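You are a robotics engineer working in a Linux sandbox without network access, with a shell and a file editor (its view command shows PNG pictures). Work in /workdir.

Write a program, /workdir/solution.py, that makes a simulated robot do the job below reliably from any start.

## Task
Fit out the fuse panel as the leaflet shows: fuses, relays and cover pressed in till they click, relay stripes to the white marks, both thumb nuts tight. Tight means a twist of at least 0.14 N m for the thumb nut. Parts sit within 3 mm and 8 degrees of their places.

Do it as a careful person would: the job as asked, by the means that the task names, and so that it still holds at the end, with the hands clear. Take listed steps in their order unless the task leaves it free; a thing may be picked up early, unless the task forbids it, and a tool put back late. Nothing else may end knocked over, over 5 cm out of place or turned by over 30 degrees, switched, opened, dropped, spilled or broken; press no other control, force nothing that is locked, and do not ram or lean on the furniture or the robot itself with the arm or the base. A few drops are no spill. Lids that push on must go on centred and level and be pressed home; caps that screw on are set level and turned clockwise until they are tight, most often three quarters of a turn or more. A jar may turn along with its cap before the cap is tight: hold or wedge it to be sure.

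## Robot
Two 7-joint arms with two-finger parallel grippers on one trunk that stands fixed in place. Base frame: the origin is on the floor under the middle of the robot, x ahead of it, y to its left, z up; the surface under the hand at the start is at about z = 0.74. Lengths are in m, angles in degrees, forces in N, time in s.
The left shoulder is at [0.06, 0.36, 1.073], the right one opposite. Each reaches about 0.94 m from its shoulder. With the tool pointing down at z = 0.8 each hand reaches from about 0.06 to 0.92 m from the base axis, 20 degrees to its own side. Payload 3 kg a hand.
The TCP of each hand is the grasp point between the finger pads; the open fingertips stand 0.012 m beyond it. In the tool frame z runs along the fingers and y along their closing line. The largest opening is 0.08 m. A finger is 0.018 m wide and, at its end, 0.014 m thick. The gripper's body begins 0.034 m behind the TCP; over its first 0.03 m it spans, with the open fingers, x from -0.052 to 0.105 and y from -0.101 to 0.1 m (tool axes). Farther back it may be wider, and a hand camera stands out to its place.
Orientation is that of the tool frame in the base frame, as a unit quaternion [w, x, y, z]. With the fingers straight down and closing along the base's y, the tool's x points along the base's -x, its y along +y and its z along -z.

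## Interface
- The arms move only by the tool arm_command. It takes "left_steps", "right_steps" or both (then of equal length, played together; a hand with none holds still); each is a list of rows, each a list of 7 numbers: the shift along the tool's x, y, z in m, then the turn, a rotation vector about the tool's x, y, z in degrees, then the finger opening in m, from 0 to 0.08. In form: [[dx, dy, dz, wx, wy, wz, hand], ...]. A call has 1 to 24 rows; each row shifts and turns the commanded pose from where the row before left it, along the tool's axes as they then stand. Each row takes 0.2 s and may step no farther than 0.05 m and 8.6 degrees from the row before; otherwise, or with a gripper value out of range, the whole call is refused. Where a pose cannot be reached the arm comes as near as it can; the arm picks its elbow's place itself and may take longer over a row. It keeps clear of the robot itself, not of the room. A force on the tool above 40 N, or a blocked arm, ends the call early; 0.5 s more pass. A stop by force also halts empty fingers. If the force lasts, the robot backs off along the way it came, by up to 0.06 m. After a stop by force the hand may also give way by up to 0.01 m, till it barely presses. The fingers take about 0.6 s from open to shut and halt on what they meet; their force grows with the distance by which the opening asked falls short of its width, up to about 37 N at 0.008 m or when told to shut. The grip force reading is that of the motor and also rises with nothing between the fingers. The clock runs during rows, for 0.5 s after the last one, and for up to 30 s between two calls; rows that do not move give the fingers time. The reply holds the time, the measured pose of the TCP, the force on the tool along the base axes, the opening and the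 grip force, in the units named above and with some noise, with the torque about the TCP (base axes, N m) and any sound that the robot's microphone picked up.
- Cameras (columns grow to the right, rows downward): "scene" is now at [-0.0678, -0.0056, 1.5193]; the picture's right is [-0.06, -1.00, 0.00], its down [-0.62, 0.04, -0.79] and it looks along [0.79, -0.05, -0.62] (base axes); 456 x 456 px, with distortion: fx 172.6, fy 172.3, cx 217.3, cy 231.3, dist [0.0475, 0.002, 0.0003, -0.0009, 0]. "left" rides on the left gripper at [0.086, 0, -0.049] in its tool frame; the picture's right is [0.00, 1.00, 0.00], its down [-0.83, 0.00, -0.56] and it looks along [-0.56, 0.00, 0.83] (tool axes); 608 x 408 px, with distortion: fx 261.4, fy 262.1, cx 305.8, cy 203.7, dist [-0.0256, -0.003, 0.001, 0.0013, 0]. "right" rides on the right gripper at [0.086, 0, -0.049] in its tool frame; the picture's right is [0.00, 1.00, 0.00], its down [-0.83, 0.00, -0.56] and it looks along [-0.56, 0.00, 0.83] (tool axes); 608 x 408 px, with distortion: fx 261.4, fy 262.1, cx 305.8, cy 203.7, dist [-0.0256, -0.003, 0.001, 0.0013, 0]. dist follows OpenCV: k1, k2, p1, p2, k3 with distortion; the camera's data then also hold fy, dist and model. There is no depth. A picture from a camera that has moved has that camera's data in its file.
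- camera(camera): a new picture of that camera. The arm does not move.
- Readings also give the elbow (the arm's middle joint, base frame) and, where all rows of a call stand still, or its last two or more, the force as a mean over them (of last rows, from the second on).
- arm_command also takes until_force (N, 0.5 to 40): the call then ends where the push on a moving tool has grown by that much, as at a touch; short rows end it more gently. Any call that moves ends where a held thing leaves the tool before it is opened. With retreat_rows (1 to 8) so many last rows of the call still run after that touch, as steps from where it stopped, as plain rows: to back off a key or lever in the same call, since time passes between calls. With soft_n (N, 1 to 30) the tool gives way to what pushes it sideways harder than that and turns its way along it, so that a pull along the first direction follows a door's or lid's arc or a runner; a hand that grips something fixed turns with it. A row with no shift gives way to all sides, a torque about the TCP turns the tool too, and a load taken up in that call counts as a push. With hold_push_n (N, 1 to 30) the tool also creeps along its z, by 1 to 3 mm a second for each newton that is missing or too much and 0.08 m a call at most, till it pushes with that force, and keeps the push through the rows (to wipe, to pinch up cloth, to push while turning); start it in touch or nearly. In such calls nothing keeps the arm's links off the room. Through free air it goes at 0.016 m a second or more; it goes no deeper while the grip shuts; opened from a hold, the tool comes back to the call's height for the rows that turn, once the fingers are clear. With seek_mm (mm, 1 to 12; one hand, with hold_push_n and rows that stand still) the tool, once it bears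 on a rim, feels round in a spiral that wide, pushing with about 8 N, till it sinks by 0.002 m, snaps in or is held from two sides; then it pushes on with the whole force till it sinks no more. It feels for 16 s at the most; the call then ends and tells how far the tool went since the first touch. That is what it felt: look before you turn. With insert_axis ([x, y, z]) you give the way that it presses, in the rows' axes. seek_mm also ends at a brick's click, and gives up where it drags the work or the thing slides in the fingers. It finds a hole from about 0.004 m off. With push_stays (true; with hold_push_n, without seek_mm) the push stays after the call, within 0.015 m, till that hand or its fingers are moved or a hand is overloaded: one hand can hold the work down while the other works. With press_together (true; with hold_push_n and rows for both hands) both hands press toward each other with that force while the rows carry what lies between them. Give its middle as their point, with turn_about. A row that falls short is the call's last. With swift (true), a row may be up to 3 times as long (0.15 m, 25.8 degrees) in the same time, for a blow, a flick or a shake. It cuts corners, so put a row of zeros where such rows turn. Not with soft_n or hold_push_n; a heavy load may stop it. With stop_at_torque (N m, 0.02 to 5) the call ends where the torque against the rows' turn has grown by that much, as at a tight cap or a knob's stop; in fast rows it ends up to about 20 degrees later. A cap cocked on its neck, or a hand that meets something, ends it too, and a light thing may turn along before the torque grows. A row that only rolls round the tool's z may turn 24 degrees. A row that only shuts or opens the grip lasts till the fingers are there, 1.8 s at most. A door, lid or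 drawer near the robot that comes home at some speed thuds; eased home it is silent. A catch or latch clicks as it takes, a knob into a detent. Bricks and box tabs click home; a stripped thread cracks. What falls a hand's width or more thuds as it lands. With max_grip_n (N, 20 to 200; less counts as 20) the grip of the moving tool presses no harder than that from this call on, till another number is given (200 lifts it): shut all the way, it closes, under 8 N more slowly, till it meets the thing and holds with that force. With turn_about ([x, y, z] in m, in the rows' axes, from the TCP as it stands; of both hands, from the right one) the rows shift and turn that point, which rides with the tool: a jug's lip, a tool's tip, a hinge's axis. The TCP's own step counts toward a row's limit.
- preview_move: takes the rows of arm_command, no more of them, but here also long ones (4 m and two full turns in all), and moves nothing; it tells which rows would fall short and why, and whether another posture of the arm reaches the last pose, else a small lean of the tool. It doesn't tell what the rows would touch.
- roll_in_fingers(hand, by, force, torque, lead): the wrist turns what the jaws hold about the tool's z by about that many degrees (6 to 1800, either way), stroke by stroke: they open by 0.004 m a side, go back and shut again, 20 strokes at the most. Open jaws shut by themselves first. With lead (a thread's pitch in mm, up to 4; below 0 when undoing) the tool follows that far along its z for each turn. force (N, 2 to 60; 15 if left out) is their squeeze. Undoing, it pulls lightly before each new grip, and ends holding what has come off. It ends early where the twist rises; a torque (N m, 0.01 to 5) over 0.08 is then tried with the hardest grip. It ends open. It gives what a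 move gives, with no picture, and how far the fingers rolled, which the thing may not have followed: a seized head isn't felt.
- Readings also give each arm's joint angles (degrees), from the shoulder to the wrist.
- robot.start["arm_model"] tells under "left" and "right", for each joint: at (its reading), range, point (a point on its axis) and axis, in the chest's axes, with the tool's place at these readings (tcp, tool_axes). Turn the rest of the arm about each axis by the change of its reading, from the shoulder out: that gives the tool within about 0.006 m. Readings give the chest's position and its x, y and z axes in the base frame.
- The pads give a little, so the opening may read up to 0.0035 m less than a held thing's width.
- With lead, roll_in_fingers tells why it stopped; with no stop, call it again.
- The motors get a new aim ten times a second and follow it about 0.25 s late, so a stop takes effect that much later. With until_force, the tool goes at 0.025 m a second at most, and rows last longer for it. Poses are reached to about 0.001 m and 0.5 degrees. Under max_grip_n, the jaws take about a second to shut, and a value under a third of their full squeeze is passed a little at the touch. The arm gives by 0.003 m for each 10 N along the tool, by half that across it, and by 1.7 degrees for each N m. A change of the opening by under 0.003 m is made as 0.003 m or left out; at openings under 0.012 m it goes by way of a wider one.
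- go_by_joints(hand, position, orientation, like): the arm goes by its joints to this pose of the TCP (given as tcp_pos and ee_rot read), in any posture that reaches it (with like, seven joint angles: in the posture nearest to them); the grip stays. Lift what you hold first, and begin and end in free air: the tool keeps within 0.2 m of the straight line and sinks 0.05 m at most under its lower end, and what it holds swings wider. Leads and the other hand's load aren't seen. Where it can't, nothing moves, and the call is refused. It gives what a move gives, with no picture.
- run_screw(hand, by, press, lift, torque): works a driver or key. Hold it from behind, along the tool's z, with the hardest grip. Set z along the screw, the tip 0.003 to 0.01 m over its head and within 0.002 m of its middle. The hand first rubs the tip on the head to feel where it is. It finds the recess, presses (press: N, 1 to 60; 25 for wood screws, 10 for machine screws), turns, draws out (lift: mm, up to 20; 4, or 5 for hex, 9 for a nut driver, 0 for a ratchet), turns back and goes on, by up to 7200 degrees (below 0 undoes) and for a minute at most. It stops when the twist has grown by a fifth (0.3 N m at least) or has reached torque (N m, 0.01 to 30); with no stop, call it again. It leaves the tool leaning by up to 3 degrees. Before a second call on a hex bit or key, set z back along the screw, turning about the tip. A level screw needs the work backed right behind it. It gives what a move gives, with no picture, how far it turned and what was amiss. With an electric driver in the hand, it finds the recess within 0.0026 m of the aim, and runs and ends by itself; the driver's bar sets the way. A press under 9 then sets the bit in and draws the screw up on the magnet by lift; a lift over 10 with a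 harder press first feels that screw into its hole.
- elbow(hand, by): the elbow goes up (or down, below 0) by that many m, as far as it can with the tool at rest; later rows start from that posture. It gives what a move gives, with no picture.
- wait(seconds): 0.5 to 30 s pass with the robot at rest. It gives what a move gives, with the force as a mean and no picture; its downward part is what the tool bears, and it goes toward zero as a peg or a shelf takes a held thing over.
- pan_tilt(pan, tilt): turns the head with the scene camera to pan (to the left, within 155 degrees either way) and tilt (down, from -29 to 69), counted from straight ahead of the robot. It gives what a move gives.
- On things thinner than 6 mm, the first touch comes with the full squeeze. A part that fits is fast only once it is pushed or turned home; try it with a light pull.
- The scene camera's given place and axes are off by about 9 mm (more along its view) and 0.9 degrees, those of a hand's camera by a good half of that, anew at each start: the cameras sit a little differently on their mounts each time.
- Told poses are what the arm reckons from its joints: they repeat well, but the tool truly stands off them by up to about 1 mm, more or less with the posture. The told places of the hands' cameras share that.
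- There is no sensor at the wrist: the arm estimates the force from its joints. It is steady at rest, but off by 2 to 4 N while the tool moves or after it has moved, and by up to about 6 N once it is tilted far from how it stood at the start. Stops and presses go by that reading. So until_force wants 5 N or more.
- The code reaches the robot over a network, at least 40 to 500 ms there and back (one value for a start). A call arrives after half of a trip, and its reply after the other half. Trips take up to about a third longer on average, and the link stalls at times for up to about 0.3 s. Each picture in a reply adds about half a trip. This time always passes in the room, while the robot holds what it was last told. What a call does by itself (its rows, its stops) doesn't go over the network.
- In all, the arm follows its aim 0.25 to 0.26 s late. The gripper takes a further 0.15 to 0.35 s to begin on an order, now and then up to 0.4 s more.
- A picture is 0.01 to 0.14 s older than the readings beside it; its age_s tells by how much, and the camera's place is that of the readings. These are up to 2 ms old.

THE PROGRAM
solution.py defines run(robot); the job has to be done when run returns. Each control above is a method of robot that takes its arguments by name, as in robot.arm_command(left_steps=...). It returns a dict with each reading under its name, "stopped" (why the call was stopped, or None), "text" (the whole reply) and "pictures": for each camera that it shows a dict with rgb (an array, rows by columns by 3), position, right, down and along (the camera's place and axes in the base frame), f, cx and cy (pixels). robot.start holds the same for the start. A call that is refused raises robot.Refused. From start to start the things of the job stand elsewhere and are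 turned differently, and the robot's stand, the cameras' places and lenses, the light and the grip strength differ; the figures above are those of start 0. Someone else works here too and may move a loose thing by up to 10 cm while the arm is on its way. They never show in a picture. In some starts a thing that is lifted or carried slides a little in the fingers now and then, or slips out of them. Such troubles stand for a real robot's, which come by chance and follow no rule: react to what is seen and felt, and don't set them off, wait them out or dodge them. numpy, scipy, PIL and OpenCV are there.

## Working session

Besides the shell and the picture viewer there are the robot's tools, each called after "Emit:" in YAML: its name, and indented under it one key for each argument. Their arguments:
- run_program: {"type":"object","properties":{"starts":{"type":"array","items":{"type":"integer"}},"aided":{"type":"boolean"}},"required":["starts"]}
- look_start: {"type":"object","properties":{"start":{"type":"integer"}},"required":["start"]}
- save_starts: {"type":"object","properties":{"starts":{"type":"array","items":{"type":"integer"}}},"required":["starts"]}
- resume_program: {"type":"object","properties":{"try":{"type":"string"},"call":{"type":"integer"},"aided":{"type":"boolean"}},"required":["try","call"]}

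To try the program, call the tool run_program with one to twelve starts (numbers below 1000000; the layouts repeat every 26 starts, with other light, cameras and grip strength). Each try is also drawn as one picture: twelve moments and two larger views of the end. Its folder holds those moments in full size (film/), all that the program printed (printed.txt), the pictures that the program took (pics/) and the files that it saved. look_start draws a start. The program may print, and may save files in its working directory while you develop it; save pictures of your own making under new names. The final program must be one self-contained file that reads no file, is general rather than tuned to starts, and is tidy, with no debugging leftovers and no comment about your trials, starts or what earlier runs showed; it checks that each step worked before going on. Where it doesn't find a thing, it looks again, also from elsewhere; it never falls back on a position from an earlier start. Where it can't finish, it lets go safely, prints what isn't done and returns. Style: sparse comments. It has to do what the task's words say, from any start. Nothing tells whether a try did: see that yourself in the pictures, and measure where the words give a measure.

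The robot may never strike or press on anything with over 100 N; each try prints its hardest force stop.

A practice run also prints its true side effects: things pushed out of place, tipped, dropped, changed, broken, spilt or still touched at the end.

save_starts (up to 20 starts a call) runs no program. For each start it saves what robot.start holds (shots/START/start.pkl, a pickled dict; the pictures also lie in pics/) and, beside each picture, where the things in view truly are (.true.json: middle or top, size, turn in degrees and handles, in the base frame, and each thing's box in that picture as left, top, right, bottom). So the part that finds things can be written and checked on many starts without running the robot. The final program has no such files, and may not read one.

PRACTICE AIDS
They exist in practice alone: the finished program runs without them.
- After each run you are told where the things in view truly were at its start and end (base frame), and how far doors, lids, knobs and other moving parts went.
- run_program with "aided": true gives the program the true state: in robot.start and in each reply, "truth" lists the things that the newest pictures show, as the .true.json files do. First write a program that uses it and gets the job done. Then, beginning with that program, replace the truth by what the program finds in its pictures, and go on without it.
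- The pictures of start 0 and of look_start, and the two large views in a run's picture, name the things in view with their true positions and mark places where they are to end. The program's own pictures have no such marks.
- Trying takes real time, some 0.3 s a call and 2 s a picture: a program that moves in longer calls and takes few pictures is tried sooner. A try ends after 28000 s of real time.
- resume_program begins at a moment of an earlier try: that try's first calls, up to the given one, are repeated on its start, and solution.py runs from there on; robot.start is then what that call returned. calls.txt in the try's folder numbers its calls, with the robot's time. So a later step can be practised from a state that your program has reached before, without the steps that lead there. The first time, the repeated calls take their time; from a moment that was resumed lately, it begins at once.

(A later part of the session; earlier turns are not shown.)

View /workdir/tmp/m.png

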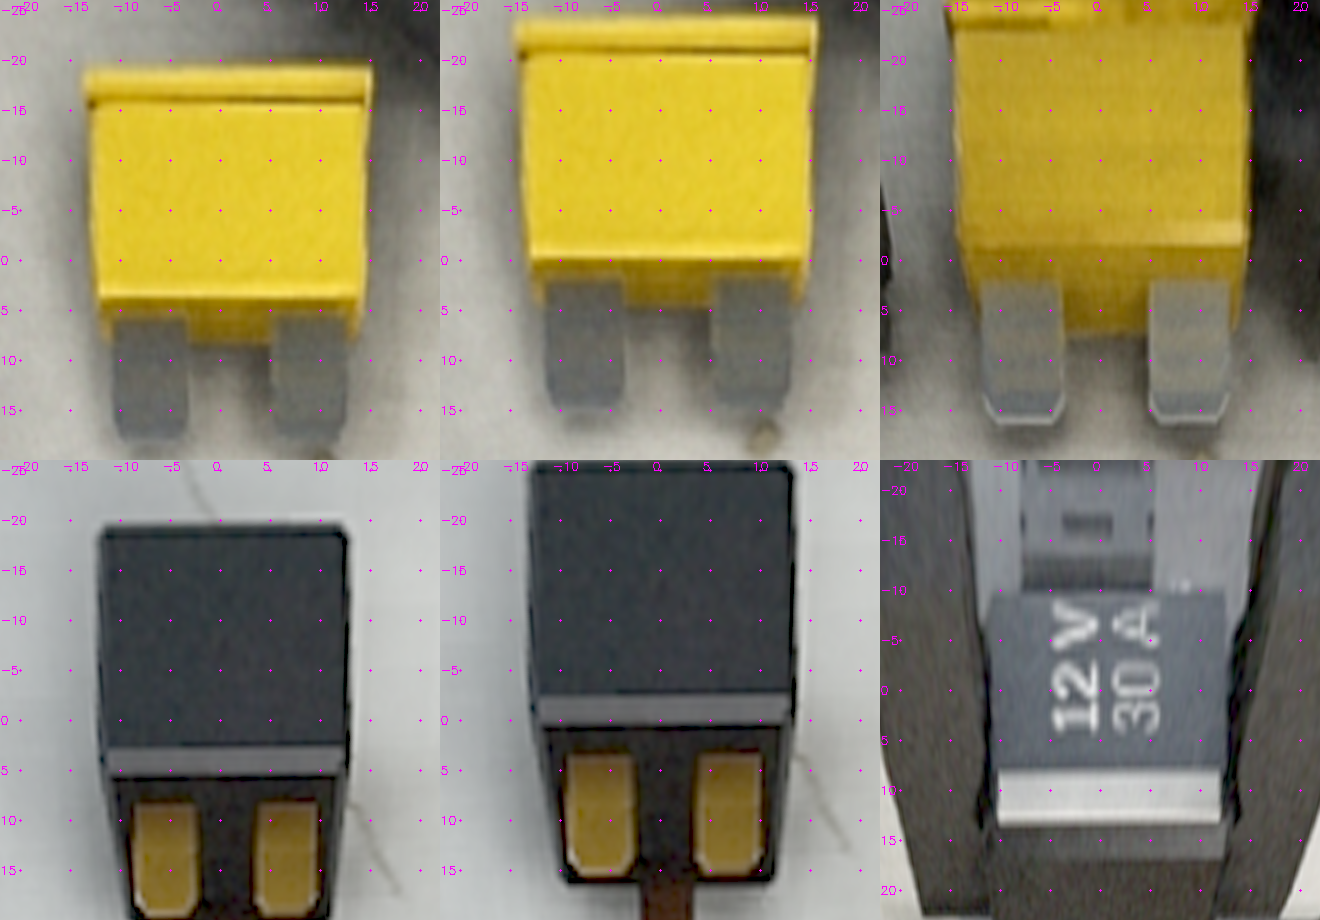

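```bash
cd /workdir && ls -la . src dev && wc -l src/* dev/*.py
```

```text
.:
total 52
drwxr-xr-x  9 agent agent  4096 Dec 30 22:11 .
drwxr-xr-x 22 root  root   4096 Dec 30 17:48 ..
drwxr-xr-x  2 agent agent  4096 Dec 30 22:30 dev
drwxr-xr-x  2 agent agent  4096 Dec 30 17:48 pics
drwxr-xr-x 25 agent agent  4096 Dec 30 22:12 runs
drwxr-xr-x 30 agent agent  4096 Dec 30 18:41 shots
-rw-r--r--  1 agent agent 12060 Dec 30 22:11 solution.py
drwxr-xr-x  2 agent agent  4096 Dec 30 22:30 src
drwxr-xr-x  3 agent agent  4096 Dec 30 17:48 start0
drwxr-xr-x  2 agent agent  4096 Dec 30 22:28 tmp

dev:
total 92
drwxr-xr-x 2 agent agent 4096 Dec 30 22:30 .
drwxr-xr-x 9 agent agent 4096 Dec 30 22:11 ..
-rw-r--r-- 1 agent agent 2591 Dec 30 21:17 ba.py
-rw-r--r-- 1 agent agent 2151 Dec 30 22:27 calib_test.py
-rw-r--r-- 1 agent agent  716 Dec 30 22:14 data.py
-rw-r--r-- 1 agent agent 2131 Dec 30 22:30 find_test.py
-rw-r--r-- 1 agent agent 1194 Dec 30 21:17 geo.py
-rw-r--r-- 1 agent agent 1731 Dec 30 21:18 geo2.py
-rw-r--r-- 1 agent agent 2447 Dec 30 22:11 log.py
-rw-r--r-- 1 agent agent  680 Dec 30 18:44 mont.py
-rw-r--r-- 1 agent agent 1015 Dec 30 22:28 old.py
-rw-r--r-- 1 agent agent 1447 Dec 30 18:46 ortho0.py
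-rw-r--r-- 1 agent agent  771 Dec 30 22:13 pm.py
-rw-r--r-- 1 agent agent 1237 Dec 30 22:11 t_survey.py
-rw-r--r-- 1 agent agent  724 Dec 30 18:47 truth.py
-rw-r--r-- 1 agent agent  792 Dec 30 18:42 x1.py
-rw-r--r-- 1 agent agent 1525 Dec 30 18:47 x2.py
-rw-r--r-- 1 agent agent 1711 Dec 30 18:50 x3.py
-rw-r--r-- 1 agent agent 1948 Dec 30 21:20 x4.py
-rw-r--r-- 1 agent agent 4339 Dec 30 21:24 x5.py
-rw-r--r-- 1 agent agent  644 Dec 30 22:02 x6.py
-rw-r--r-- 1 agent agent 3290 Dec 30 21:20 x_lib.py

src:
total 56
drwxr-xr-x 2 agent agent  4096 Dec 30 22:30 .
drwxr-xr-x 9 agent agent  4096 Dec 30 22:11 ..
-rw-r--r-- 1 agent agent  2611 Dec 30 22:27 a_head.py
-rw-r--r-- 1 agent agent  5777 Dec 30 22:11 b_arm.py
-rw-r--r-- 1 agent agent  9593 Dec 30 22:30 c_shapes.py
-rw-r--r-- 1 agent agent 15934 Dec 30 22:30 d_view.py
-rw-r--r-- 1 agent agent  4589 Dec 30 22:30 e_find.py
   93 src/a_head.py
  125 src/b_arm.py
  188 src/c_shapes.py
  301 src/d_view.py
   96 src/e_find.py
   41 dev/ba.py
   43 dev/calib_test.py
   13 dev/data.py
   31 dev/find_test.py
   20 dev/geo.py
   32 dev/geo2.py
   45 dev/log.py
   13 dev/mont.py
   15 dev/old.py
   29 dev/ortho0.py
   14 dev/pm.py
   23 dev/t_survey.py
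   16 dev/truth.py
   12 dev/x1.py
   28 dev/x2.py
   16 dev/x3.py
   31 dev/x4.py
   52 dev/x5.py
   12 dev/x6.py
   55 dev/x_lib.py
 1344 total
```

```bash
cd /workdir && cat src/a_head.py src/b_arm.py src/c_shapes.py
```

```text
"""Fit out the fuse panel: four relays, eight fuses, the main link with its thumb nuts, the cover.

The hand cameras are calibrated on the panel's lettering, and known shapes are matched to their
pictures to find every part. A relay or fuse is picked up as it lies and passed to the other hand,
which takes it by the head and presses it in.
"""
import copy
import itertools

import cv2
import numpy as np
from scipy.optimize import least_squares
from scipy.spatial.transform import Rotation

MM = 0.001
X, Y, Z = np.eye(3)


class Setback(Exception):
    """A step did not work out."""


# ---------------------------------------------------------------- poses (4 x 4, also in stacks)

def frame(axes=np.eye(3), origin=(0, 0, 0)):
    axes, origin = np.asarray(axes, float), np.asarray(origin, float)
    pose = np.zeros(np.broadcast_shapes(axes.shape[:-2], origin.shape[:-1]) + (4, 4))
    pose[..., :3, :3], pose[..., :3, 3], pose[..., 3, 3] = axes, origin, 1
    return pose


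def shift(offset):
    return frame(origin=offset)


def spin(vector):
    vector = np.asarray(vector, float)
    return frame(Rotation.from_rotvec(vector.reshape(-1, 3)).as_matrix().reshape(vector.shape + (3,)))


def turn(axis, degrees):
    return spin(np.radians(degrees)[..., None] * axis)


def inverse(pose):
    axes = np.swapaxes(pose[..., :3, :3], -1, -2)
    return frame(axes, -(axes @ pose[..., :3, 3:])[..., 0])


def carry(pose, points):
    points = np.asarray(points, float)
    moved = points @ np.swapaxes(pose[..., :3, :3], -1, -2)
    return moved + (pose[..., :3, 3] if points.ndim == 1 else pose[..., None, :3, 3])


def spot(pose):
    return pose[..., :3, 3]


def rotation_vector(pose):
    return Rotation.from_matrix(pose[..., :3, :3]).as_rotvec()


def heading(vector):
    return np.degrees(np.arctan2(vector[..., 1], vector[..., 0]))


def length(vector):
    return np.linalg.norm(vector, axis=-1)


def unit(vector):
    return vector / np.maximum(length(vector), 1e-9)[..., None]


def apart(a, b):
    """Distance and angle between two poses."""
    cosine = ((a[..., :3, :3] * b[..., :3, :3]).sum((-1, -2)) - 1) / 2
    return length(spot(a) - spot(b)), np.degrees(np.arccos(np.clip(cosine, -1, 1)))


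def downward(yaw=0.0, pitch=0.0):
    """Tool pointing down, its camera facing along yaw; pitch lowers the camera's side."""
    return turn(Z, yaw) @ turn(Y, 180 - np.asarray(pitch))


def grid(*ranges):
    return np.stack(np.meshgrid(*ranges, indexing='ij'), -1).reshape(-1, len(ranges)).astype(float)


def span(half, step):
    return np.arange(-(half // step), half // step + 1) * step


# ---------------------------------------------------------------- arms

class Chain:
    """Joint model of one arm."""

    EASY = np.radians([10, 30, 0, 110, 0, 50, -45])
    STRAIN = np.array([0.3, 0, 1.0, 0, 0.25, 0, 0.02])

    def __init__(self, start, side):
        model = start['arm_model'][side]
        chest = frame(np.transpose(start['chest axes']), start['chest position'])
        self.zero = np.radians(model['at'])
        self.low, self.high = np.radians(np.array(model['range']) + [8, -8]).T
        self.low[3] = np.radians(40)
        self.axes = unit(np.array(model['axis'])) @ chest[:3, :3].T
        self.points = carry(chest, model['point'])
        self.tool = chest @ spin(rotation_vector(frame(np.transpose(model['tool_axes']))))
        self.tool[:3, 3] = carry(chest, model['tcp'])
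        self.skew = np.cross(np.eye(3), self.axes[:, None])

    def forward(self, q):
        rotation, origin = np.eye(3), np.zeros((len(q), 3))
        axes, points = np.empty((2, len(q), 7, 3))
        angle = (q - self.zero)[..., None, None]
        steps = np.eye(3) + np.sin(angle) * self.skew + (1 - np.cos(angle)) * (self.skew @ self.skew)
        for i, point in enumerate(self.points):
            axes[:, i], points[:, i] = rotation @ self.axes[i], rotation @ point + origin
            rotation = rotation @ steps[:, i]
            origin = points[:, i] - rotation @ point
        return frame(rotation, origin) @ self.tool, axes, points

    def descend(self, goals, q, rounds=40):
        for i in range(rounds):
            tool, axes, points = self.forward(q)
            miss = np.hstack([3 * (spot(goals) - spot(tool)), rotation_vector(goals @ inverse(tool))])
            slope = np.concatenate([3 * np.cross(axes, spot(tool)[:, None] - points), axes], -1)
            ease = self.STRAIN * (self.EASY - q)
            ease += 3 * (np.maximum(self.low + 0.45 - q, 0) - np.maximum(q - self.high + 0.45, 0))
            ease *= 0.3 * (i < rounds - 8)
            normal = np.swapaxes(slope, 1, 2) @ slope + 0.002 * np.eye(6)
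            rest = miss[..., None] - np.swapaxes(slope, 1, 2) @ ease[..., None]
            step = ease + (slope @ np.linalg.solve(normal, rest))[..., 0]
            q = np.clip(q + step / np.maximum(1, np.abs(step).max(1, keepdims=True) / 0.4), self.low, self.high)
        distance, angle = apart(goals, self.forward(q)[0])
        cramp = np.maximum(0.45 - np.minimum(q - self.low, self.high - q), 0)
        strain = (self.STRAIN * (q - self.EASY) ** 2 + 3 * cramp ** 2).sum(1)
        return q, np.where((distance < MM) & (angle < 0.5), strain, np.inf)

    def solve(self, goals):
        """The easiest posture for each goal and its strain, infinite where out of reach."""
        goals = goals.reshape(-1, 4, 4)
        seeds = np.tile(self.EASY, (len(goals), 2, 1))
        seeds[..., 6] = np.radians([-130, 40])
        q, strain = self.descend(np.repeat(goals, 2, 0), seeds.reshape(-1, 7))
        best = 2 * np.arange(len(goals)) + strain.reshape(-1, 2).argmin(1)
        return q[best], strain[best]


class Arm:
    def __init__(self, robot, side, state):
        self.robot, self.side, self.state = robot, side, state
        self.sign = 1 if side == 'left' else -1
        self.chain = Chain(robot.start, side)
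        self.camera = Camera(robot.start['pictures'][side], self.pose)
        self.opening = min(self.width, 0.08)
        self.load = None

    @property
    def pose(self):
        w, x, y, z = self.state[self.side + '_ee_rot']
        return frame(Rotation.from_quat([x, y, z, w]).as_matrix(), self.state[self.side + '_tcp_pos'])

    @property
    def joints(self):
        return np.radians(self.state[self.side + '_joint angles'])

    @property
    def width(self):
        return self.state[self.side + '_grip_width']

    def play(self, steps, **options):
        """Run steps in the tool's axes (m, degrees); returns why they stopped early, if they did."""
        rows = [[*map(float, step), float(self.opening)] for step in steps]
        for i in range(0, len(rows), 24):
            self.state.update(self.robot.arm_command(**{self.side + '_steps': rows[i:i + 24]}, **options))
            if self.state['stopped']:
                break
        return self.state['stopped']

    def move(self, goal, step=0.04, rest=0, **options):
        """Straight to the goal; returns why it stopped early, if it did."""
        way = inverse(self.pose) @ goal
        twist = rotation_vector(way)
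        count = int(max(1, np.ceil(length(spot(way)) / step), np.ceil(np.degrees(length(twist)) / 8)))
        steps = [[*spin(twist * i / count)[:3, :3].T @ spot(way) / count, *np.degrees(twist) / count]
                 for i in range(count)]
        return self.play(steps + [np.zeros(6)] * rest, **options)

    def settle(self, goal, tolerance=0.4 * MM):
        for _ in range(3):
            distance, angle = apart(self.pose, goal)
            if distance < tolerance and angle < 0.6:
                break
            if self.move(goal, rest=1):
                break
        return apart(self.pose, goal)[0] < 2.5 * MM

    def swing(self, goal, posture):
        x, y, z, w = Rotation.from_matrix(goal[:3, :3]).as_quat().tolist()
        try:
            self.state.update(self.robot.go_by_joints(
                hand=self.side, position=spot(goal).tolist(), orientation=[w, x, y, z],
                like=np.degrees(posture).tolist()))
        except self.robot.Refused:
            return False
        return not self.state['stopped']

    def grip(self, opening, **options):
        self.opening = opening
        self.play([np.zeros(6)], **options)

    def look(self):
        return View(self.robot.camera(camera=self.side)['pictures'][self.side], self.camera, self.width)


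# ---------------------------------------------------------------- shapes

class Boxes:
    """A set of oriented boxes."""

    def __init__(self, poses=(), halves=()):
        self.poses, self.halves = np.reshape(poses, (-1, 4, 4)), np.reshape(halves, (-1, 1, 3))
        self.back = inverse(self.poses)

    def __add__(self, other):
        return Boxes(np.vstack([self.poses, other.poses]), np.vstack([self.halves, other.halves]))

    def at(self, pose):
        return Boxes(pose @ self.poses, self.halves)

    def near(self, point, radius):
        keep = self.distances(point)[:, 0] < radius
        return Boxes(self.poses[keep], self.halves[keep])

    def distances(self, points):
        excess = np.abs(carry(self.back, np.reshape(points, (-1, 3)))) - self.halves
        return length(np.maximum(excess, 0)) + np.minimum(excess.max(-1), 0)

    def clearance(self, points):
        return self.distances(points).min(0, initial=1.0).reshape(np.shape(points)[:-1])

    def hide(self, points, eyes):
        """For each box, which of the points it hides from the eyes."""
        origin = carry(self.back, points)
        ray = carry(self.back, np.reshape(eyes, (-1, 3))) - origin + 1e-12
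        first, second = (-self.halves - origin) / ray, (self.halves - origin) / ray
        enter, leave = np.minimum(first, second).max(-1), np.maximum(first, second).min(-1)
        return (enter < leave) & (leave > 0) & (enter < 1)

    def corners(self):
        return carry(self.poses, grid(*[[-1, 1]] * 3) * self.halves)


class Piece:
    """A box or upright cylinder, in mm, with rounded edges and the paint that it shows."""

    def __init__(self, xs, ys, zs, paint=None, radius=0.0, sides=4):
        low, high = np.sort([xs, ys, zs]).T * MM
        self.centre, self.half = (low + high) / 2, (high - low) / 2
        self.paint, self.radius, self.sides = paint, radius * MM, sides

    def edges(self, pitch):
        """Rows of point, normal of one face, normal of the other face, length stood for."""
        half = self.half - self.radius
        angle = (np.arange(self.sides) + 0.5) * 2 * np.pi / self.sides
        ring = np.c_[np.cos(angle), np.sin(angle), 0 * angle] * half / np.cos(np.pi / self.sides)
        normals = unit(np.cross(np.roll(ring, -1, 0) - ring, Z))
        rows = []
        for i, corner in enumerate(ring):
            lines = [(corner - half * Z, corner + half * Z, normals[i], normals[i - 1])]
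            lines += [(corner + half * up, ring[(i + 1) % self.sides] + half * up, normals[i], up) for up in (Z, -Z)]
            for a, b, one, other in lines:
                count = int(np.ceil(length(b - a) / pitch)) if length(b - a) > 1.2 * MM else 0
                rows += [[*self.centre + a + (b - a) * (k + 0.5) / count, *one, *other, length(b - a) / count]
                         for k in range(count)]
        return np.array(rows)

    def faces(self):
        """Rows of point, normal, area stood for."""
        rows = []
        for axis, side in itertools.product(range(3), (1, -1)):
            normal, across = side * np.eye(3)[axis], np.delete(np.eye(3) * self.half, axis, 0)
            area = 4 * length(across).prod()
            if self.paint and length(across).min() > MM and (self.sides == 4 or axis == 2):
                spots = grid(*[[-0.6, 0, 0.6] if length(a) > 6 * MM else [-0.4, 0.4] for a in across]) @ across
                rows += [[*self.centre + normal * self.half + p, *normal, area / len(spots)] for p in spots]
        return np.reshape(rows, (-1, 7))


class Shape:
    """Pieces that make a thing; the first is its body."""

    def __init__(self, *pieces, pitch=4.0):
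        self.pieces = pieces
        self.boxes = boxes_of(pieces)
        edges = [p.edges(pitch * MM) for p in pieces]
        self.owner = np.repeat(np.arange(len(pieces)), [len(e) for e in edges])
        self.points, self.one, self.other, size = np.split(np.vstack(edges), [3, 6, 9], 1)
        self.size, self.radius = size[:, 0], np.array([p.radius for p in pieces])[self.owner]
        self.corners = self.boxes.corners().reshape(-1, 3)
        faces = [p.faces() for p in pieces]
        self.face_owner = np.repeat(np.arange(len(pieces)), [len(f) for f in faces])
        self.face_points, self.face_normals, self.areas = np.split(np.vstack(faces), [3, 6], 1)
        self.paints = np.array([p.paint or '' for p in pieces])

    def surface(self, poses, eye):
        """Visible face samples of all poses: pose index, sample index, point, area as seen."""
        eyes = carry(inverse(poses), eye)
        facing = (unit(eyes[:, None] - self.face_points) * self.face_normals).sum(-1)
        k, f = np.nonzero(facing > 0.15)
        shown = ~self.boxes.hide(self.face_points[f] + 0.02 * MM * self.face_normals[f], eyes[k]).any(0)
        k, f = k[shown], f[shown]
        return k, f, carry(poses, self.face_points)[k, f], self.areas[f, 0] * facing[k, f]

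    def outline(self, poses, eye):
        """Visible contour samples of all poses: pose index, sample index, point, outward normal."""
        eyes = carry(inverse(poses), eye)
        rays = eyes[:, None] - self.points
        k, e = np.nonzero((rays * self.one).sum(-1) * (rays * self.other).sum(-1) < 0)
        normal = unit(np.cross(np.cross(self.one[e], self.other[e]), rays[k, e]))
        normal *= np.sign((normal * (self.one + self.other)[e]).sum(-1, keepdims=True))
        point = self.points[e] + self.radius[e, None] * normal
        hidden = self.boxes.hide(point + 0.3 * MM * (normal + unit(rays[k, e])), eyes[k])
        hidden[self.owner[e], np.arange(len(e))] = False
        k, e, point, normal = (a[~hidden.any(0)] for a in (k, e, point, normal))
        axes = poses[k, :3, :3]
        return k, e, (axes @ point[..., None])[..., 0] + spot(poses)[k], (axes @ normal[..., None])[..., 0]


def about(centre, size):
    return centre - size / 2, centre + size / 2


def pads(opening):
    """The finger pads, by their outer, lower and far edges; the inner ones are grooved."""
    inner = opening / MM / 2
    shape = Shape(*[Piece((-8.75, 8.75), (s * inner, s * (inner + 9.3)), (-5.4, 9.6), 'black') for s in (1, -1)],
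                  pitch=1.5)
    x, y, z = np.abs(shape.points.T) / MM - [[0], [inner], [0]]
    shape.size *= (x > 8.7) & ((y > 2) & (y < 8) | (y > 9.2) & (z < 7))
    return shape


def boxes_of(pieces):
    return Boxes([shift(p.centre) for p in pieces], [p.half for p in pieces])


def finger_boxes(opening):
    layers = [(9, 0, 14, -5.5, 10), (9.5, 8, 19, -12, -5.5), (10, 12, 25, -19, -12), (11, 3, 27, -34, -19)]
    return boxes_of([Piece((-x, x), side * (opening / MM / 2 + np.array([a, b])), (top, bottom))
                     for side in (1, -1) for x, a, b, top, bottom in layers])


# The panel's frame: on the table under the middle of the fuse block, x away from the robot.
PLATE_TOP = 18
FUSE_SLOTS = [(0, 77 - 22 * i) for i in range(8)]
RELAY_SOCKETS = [(77.2, 77.7 - 50 * i) for i in range(4)]
STUDS = [(8.8, -142.2), (60.8, -142.2)]
PANEL = Shape(
    Piece((-46, 109.5), (-169.5, 109), (0, PLATE_TOP), 'slate'), Piece((-8, 78), (-156.5, -128), (18, 28), 'red'),
    Piece((-19, 19), (-92, 92), (18, 32)),
    *[Piece(about(x, 30), about(y, 30), (18, 30)) for x, y in RELAY_SOCKETS],
    *[Piece(about(x, 6), about(y, 6), (28, 40)) for x, y in STUDS],
    *[Piece(about(x, 21), ys, (0, 5)) for x in (-22, 84) for ys in ((109, 126), (-187, -169))],
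    Piece((133, 165), (93, 128), (0, 16)), Piece((139, 152), (-70, 93), (0, 8)),
    Piece((109, 141), (-10, 32), (0, 7)), Piece((126, 148), (-115, -70), (0, 8)),
    Piece((109, 137), (-147, -106), (0, 9)), pitch=20)
# Lettering on the plate: centre of its ink, half height and half width of a window around it.
LABELS = np.array(
    [(-34.8, y, 8, 11) for y in (76.75, 54.85, 32.55, 10.75, -10.95, -33.45, -55.2, -77.45)]
    + [(52.75, 77.9, 7, 20), (52.45, 27.8, 7, 20), (52.45, -22.45, 7, 17), (52.45, -73.0, 7, 20),
       (-24.6, -141.75, 6, 23.5)]) * MM
LABEL_SPOTS = np.c_[LABELS[:, :2], np.full(len(LABELS), PLATE_TOP * MM)]


# Parts have their origin in the body's middle and z pointing the way they go in.
def fuse_shape(colour):
    return Shape(Piece((-4, 4), (-14, 14), (-11, 11), colour, 1.5),
                 Piece((-4.5, 4.5), (-14.5, 14.5), (-11, -8), colour, 0.9),
                 *[Piece((-0.5, 0.5), about(y, 7.5), (11, 22.7)) for y in (8.4, -8.4)])


def relay_shape(colour):
    blades = [Piece(about(x, 1), about(y, 6.3), (12, 23.7), 'blade') for x, y in ((7, 0), (-7, 6), (-7, -6))]
    return Shape(Piece((-13, 13), (-13, 13), (-12, 12), colour, 2.2), *blades,
                 Piece((7, 11), (-11, 11), (-12.1, -12), 'white'))


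def hole(x, diameter, z):
    return Piece(about(x, diameter), about(0, diameter), about(z, 0.1), sides=8)


NUT = Shape(Piece((-10.2, 10.2), (-10.2, 10.2), (-4.5, 4.5), 'brass', 0.6, 20),
            Piece((-7, 7), (-7, 7), (4.5, 8.5), sides=12), hole(0, 6.6, -4.55))
LINK = Shape(Piece((-38, 38), (-10, 10), (-1.4, 1.4), 'copper'), hole(26, 7.5, -1.45), hole(-26, 7.5, -1.45))
COVER = Shape(Piece((-96.5, 96.5), (-22.5, 22.5), (-20, 20), 'glass'), pitch=8)
FUSE_RACK = Shape(Piece((-56, 56), (-82, 82), (0, 4), 'wood'),
                  *[Piece(about(x, 39), (-79, 79), (4, 18)) for x in (32, -32)], pitch=12)
RELAY_RACK = Shape(Piece((-56, 56), (-55, 55), (0, 4), 'wood'),
                   *[Piece(about(x, 31), about(y, 30), (4, 17)) for x, y in grid([-32, 32], [-30, 30])], pitch=10)
LINK_REST = Shape(Piece((-50, 50), (-16, 16), (0, 4), 'wood'), Piece((-47, 47), (-7, 7), (4, 14)), pitch=8)
```

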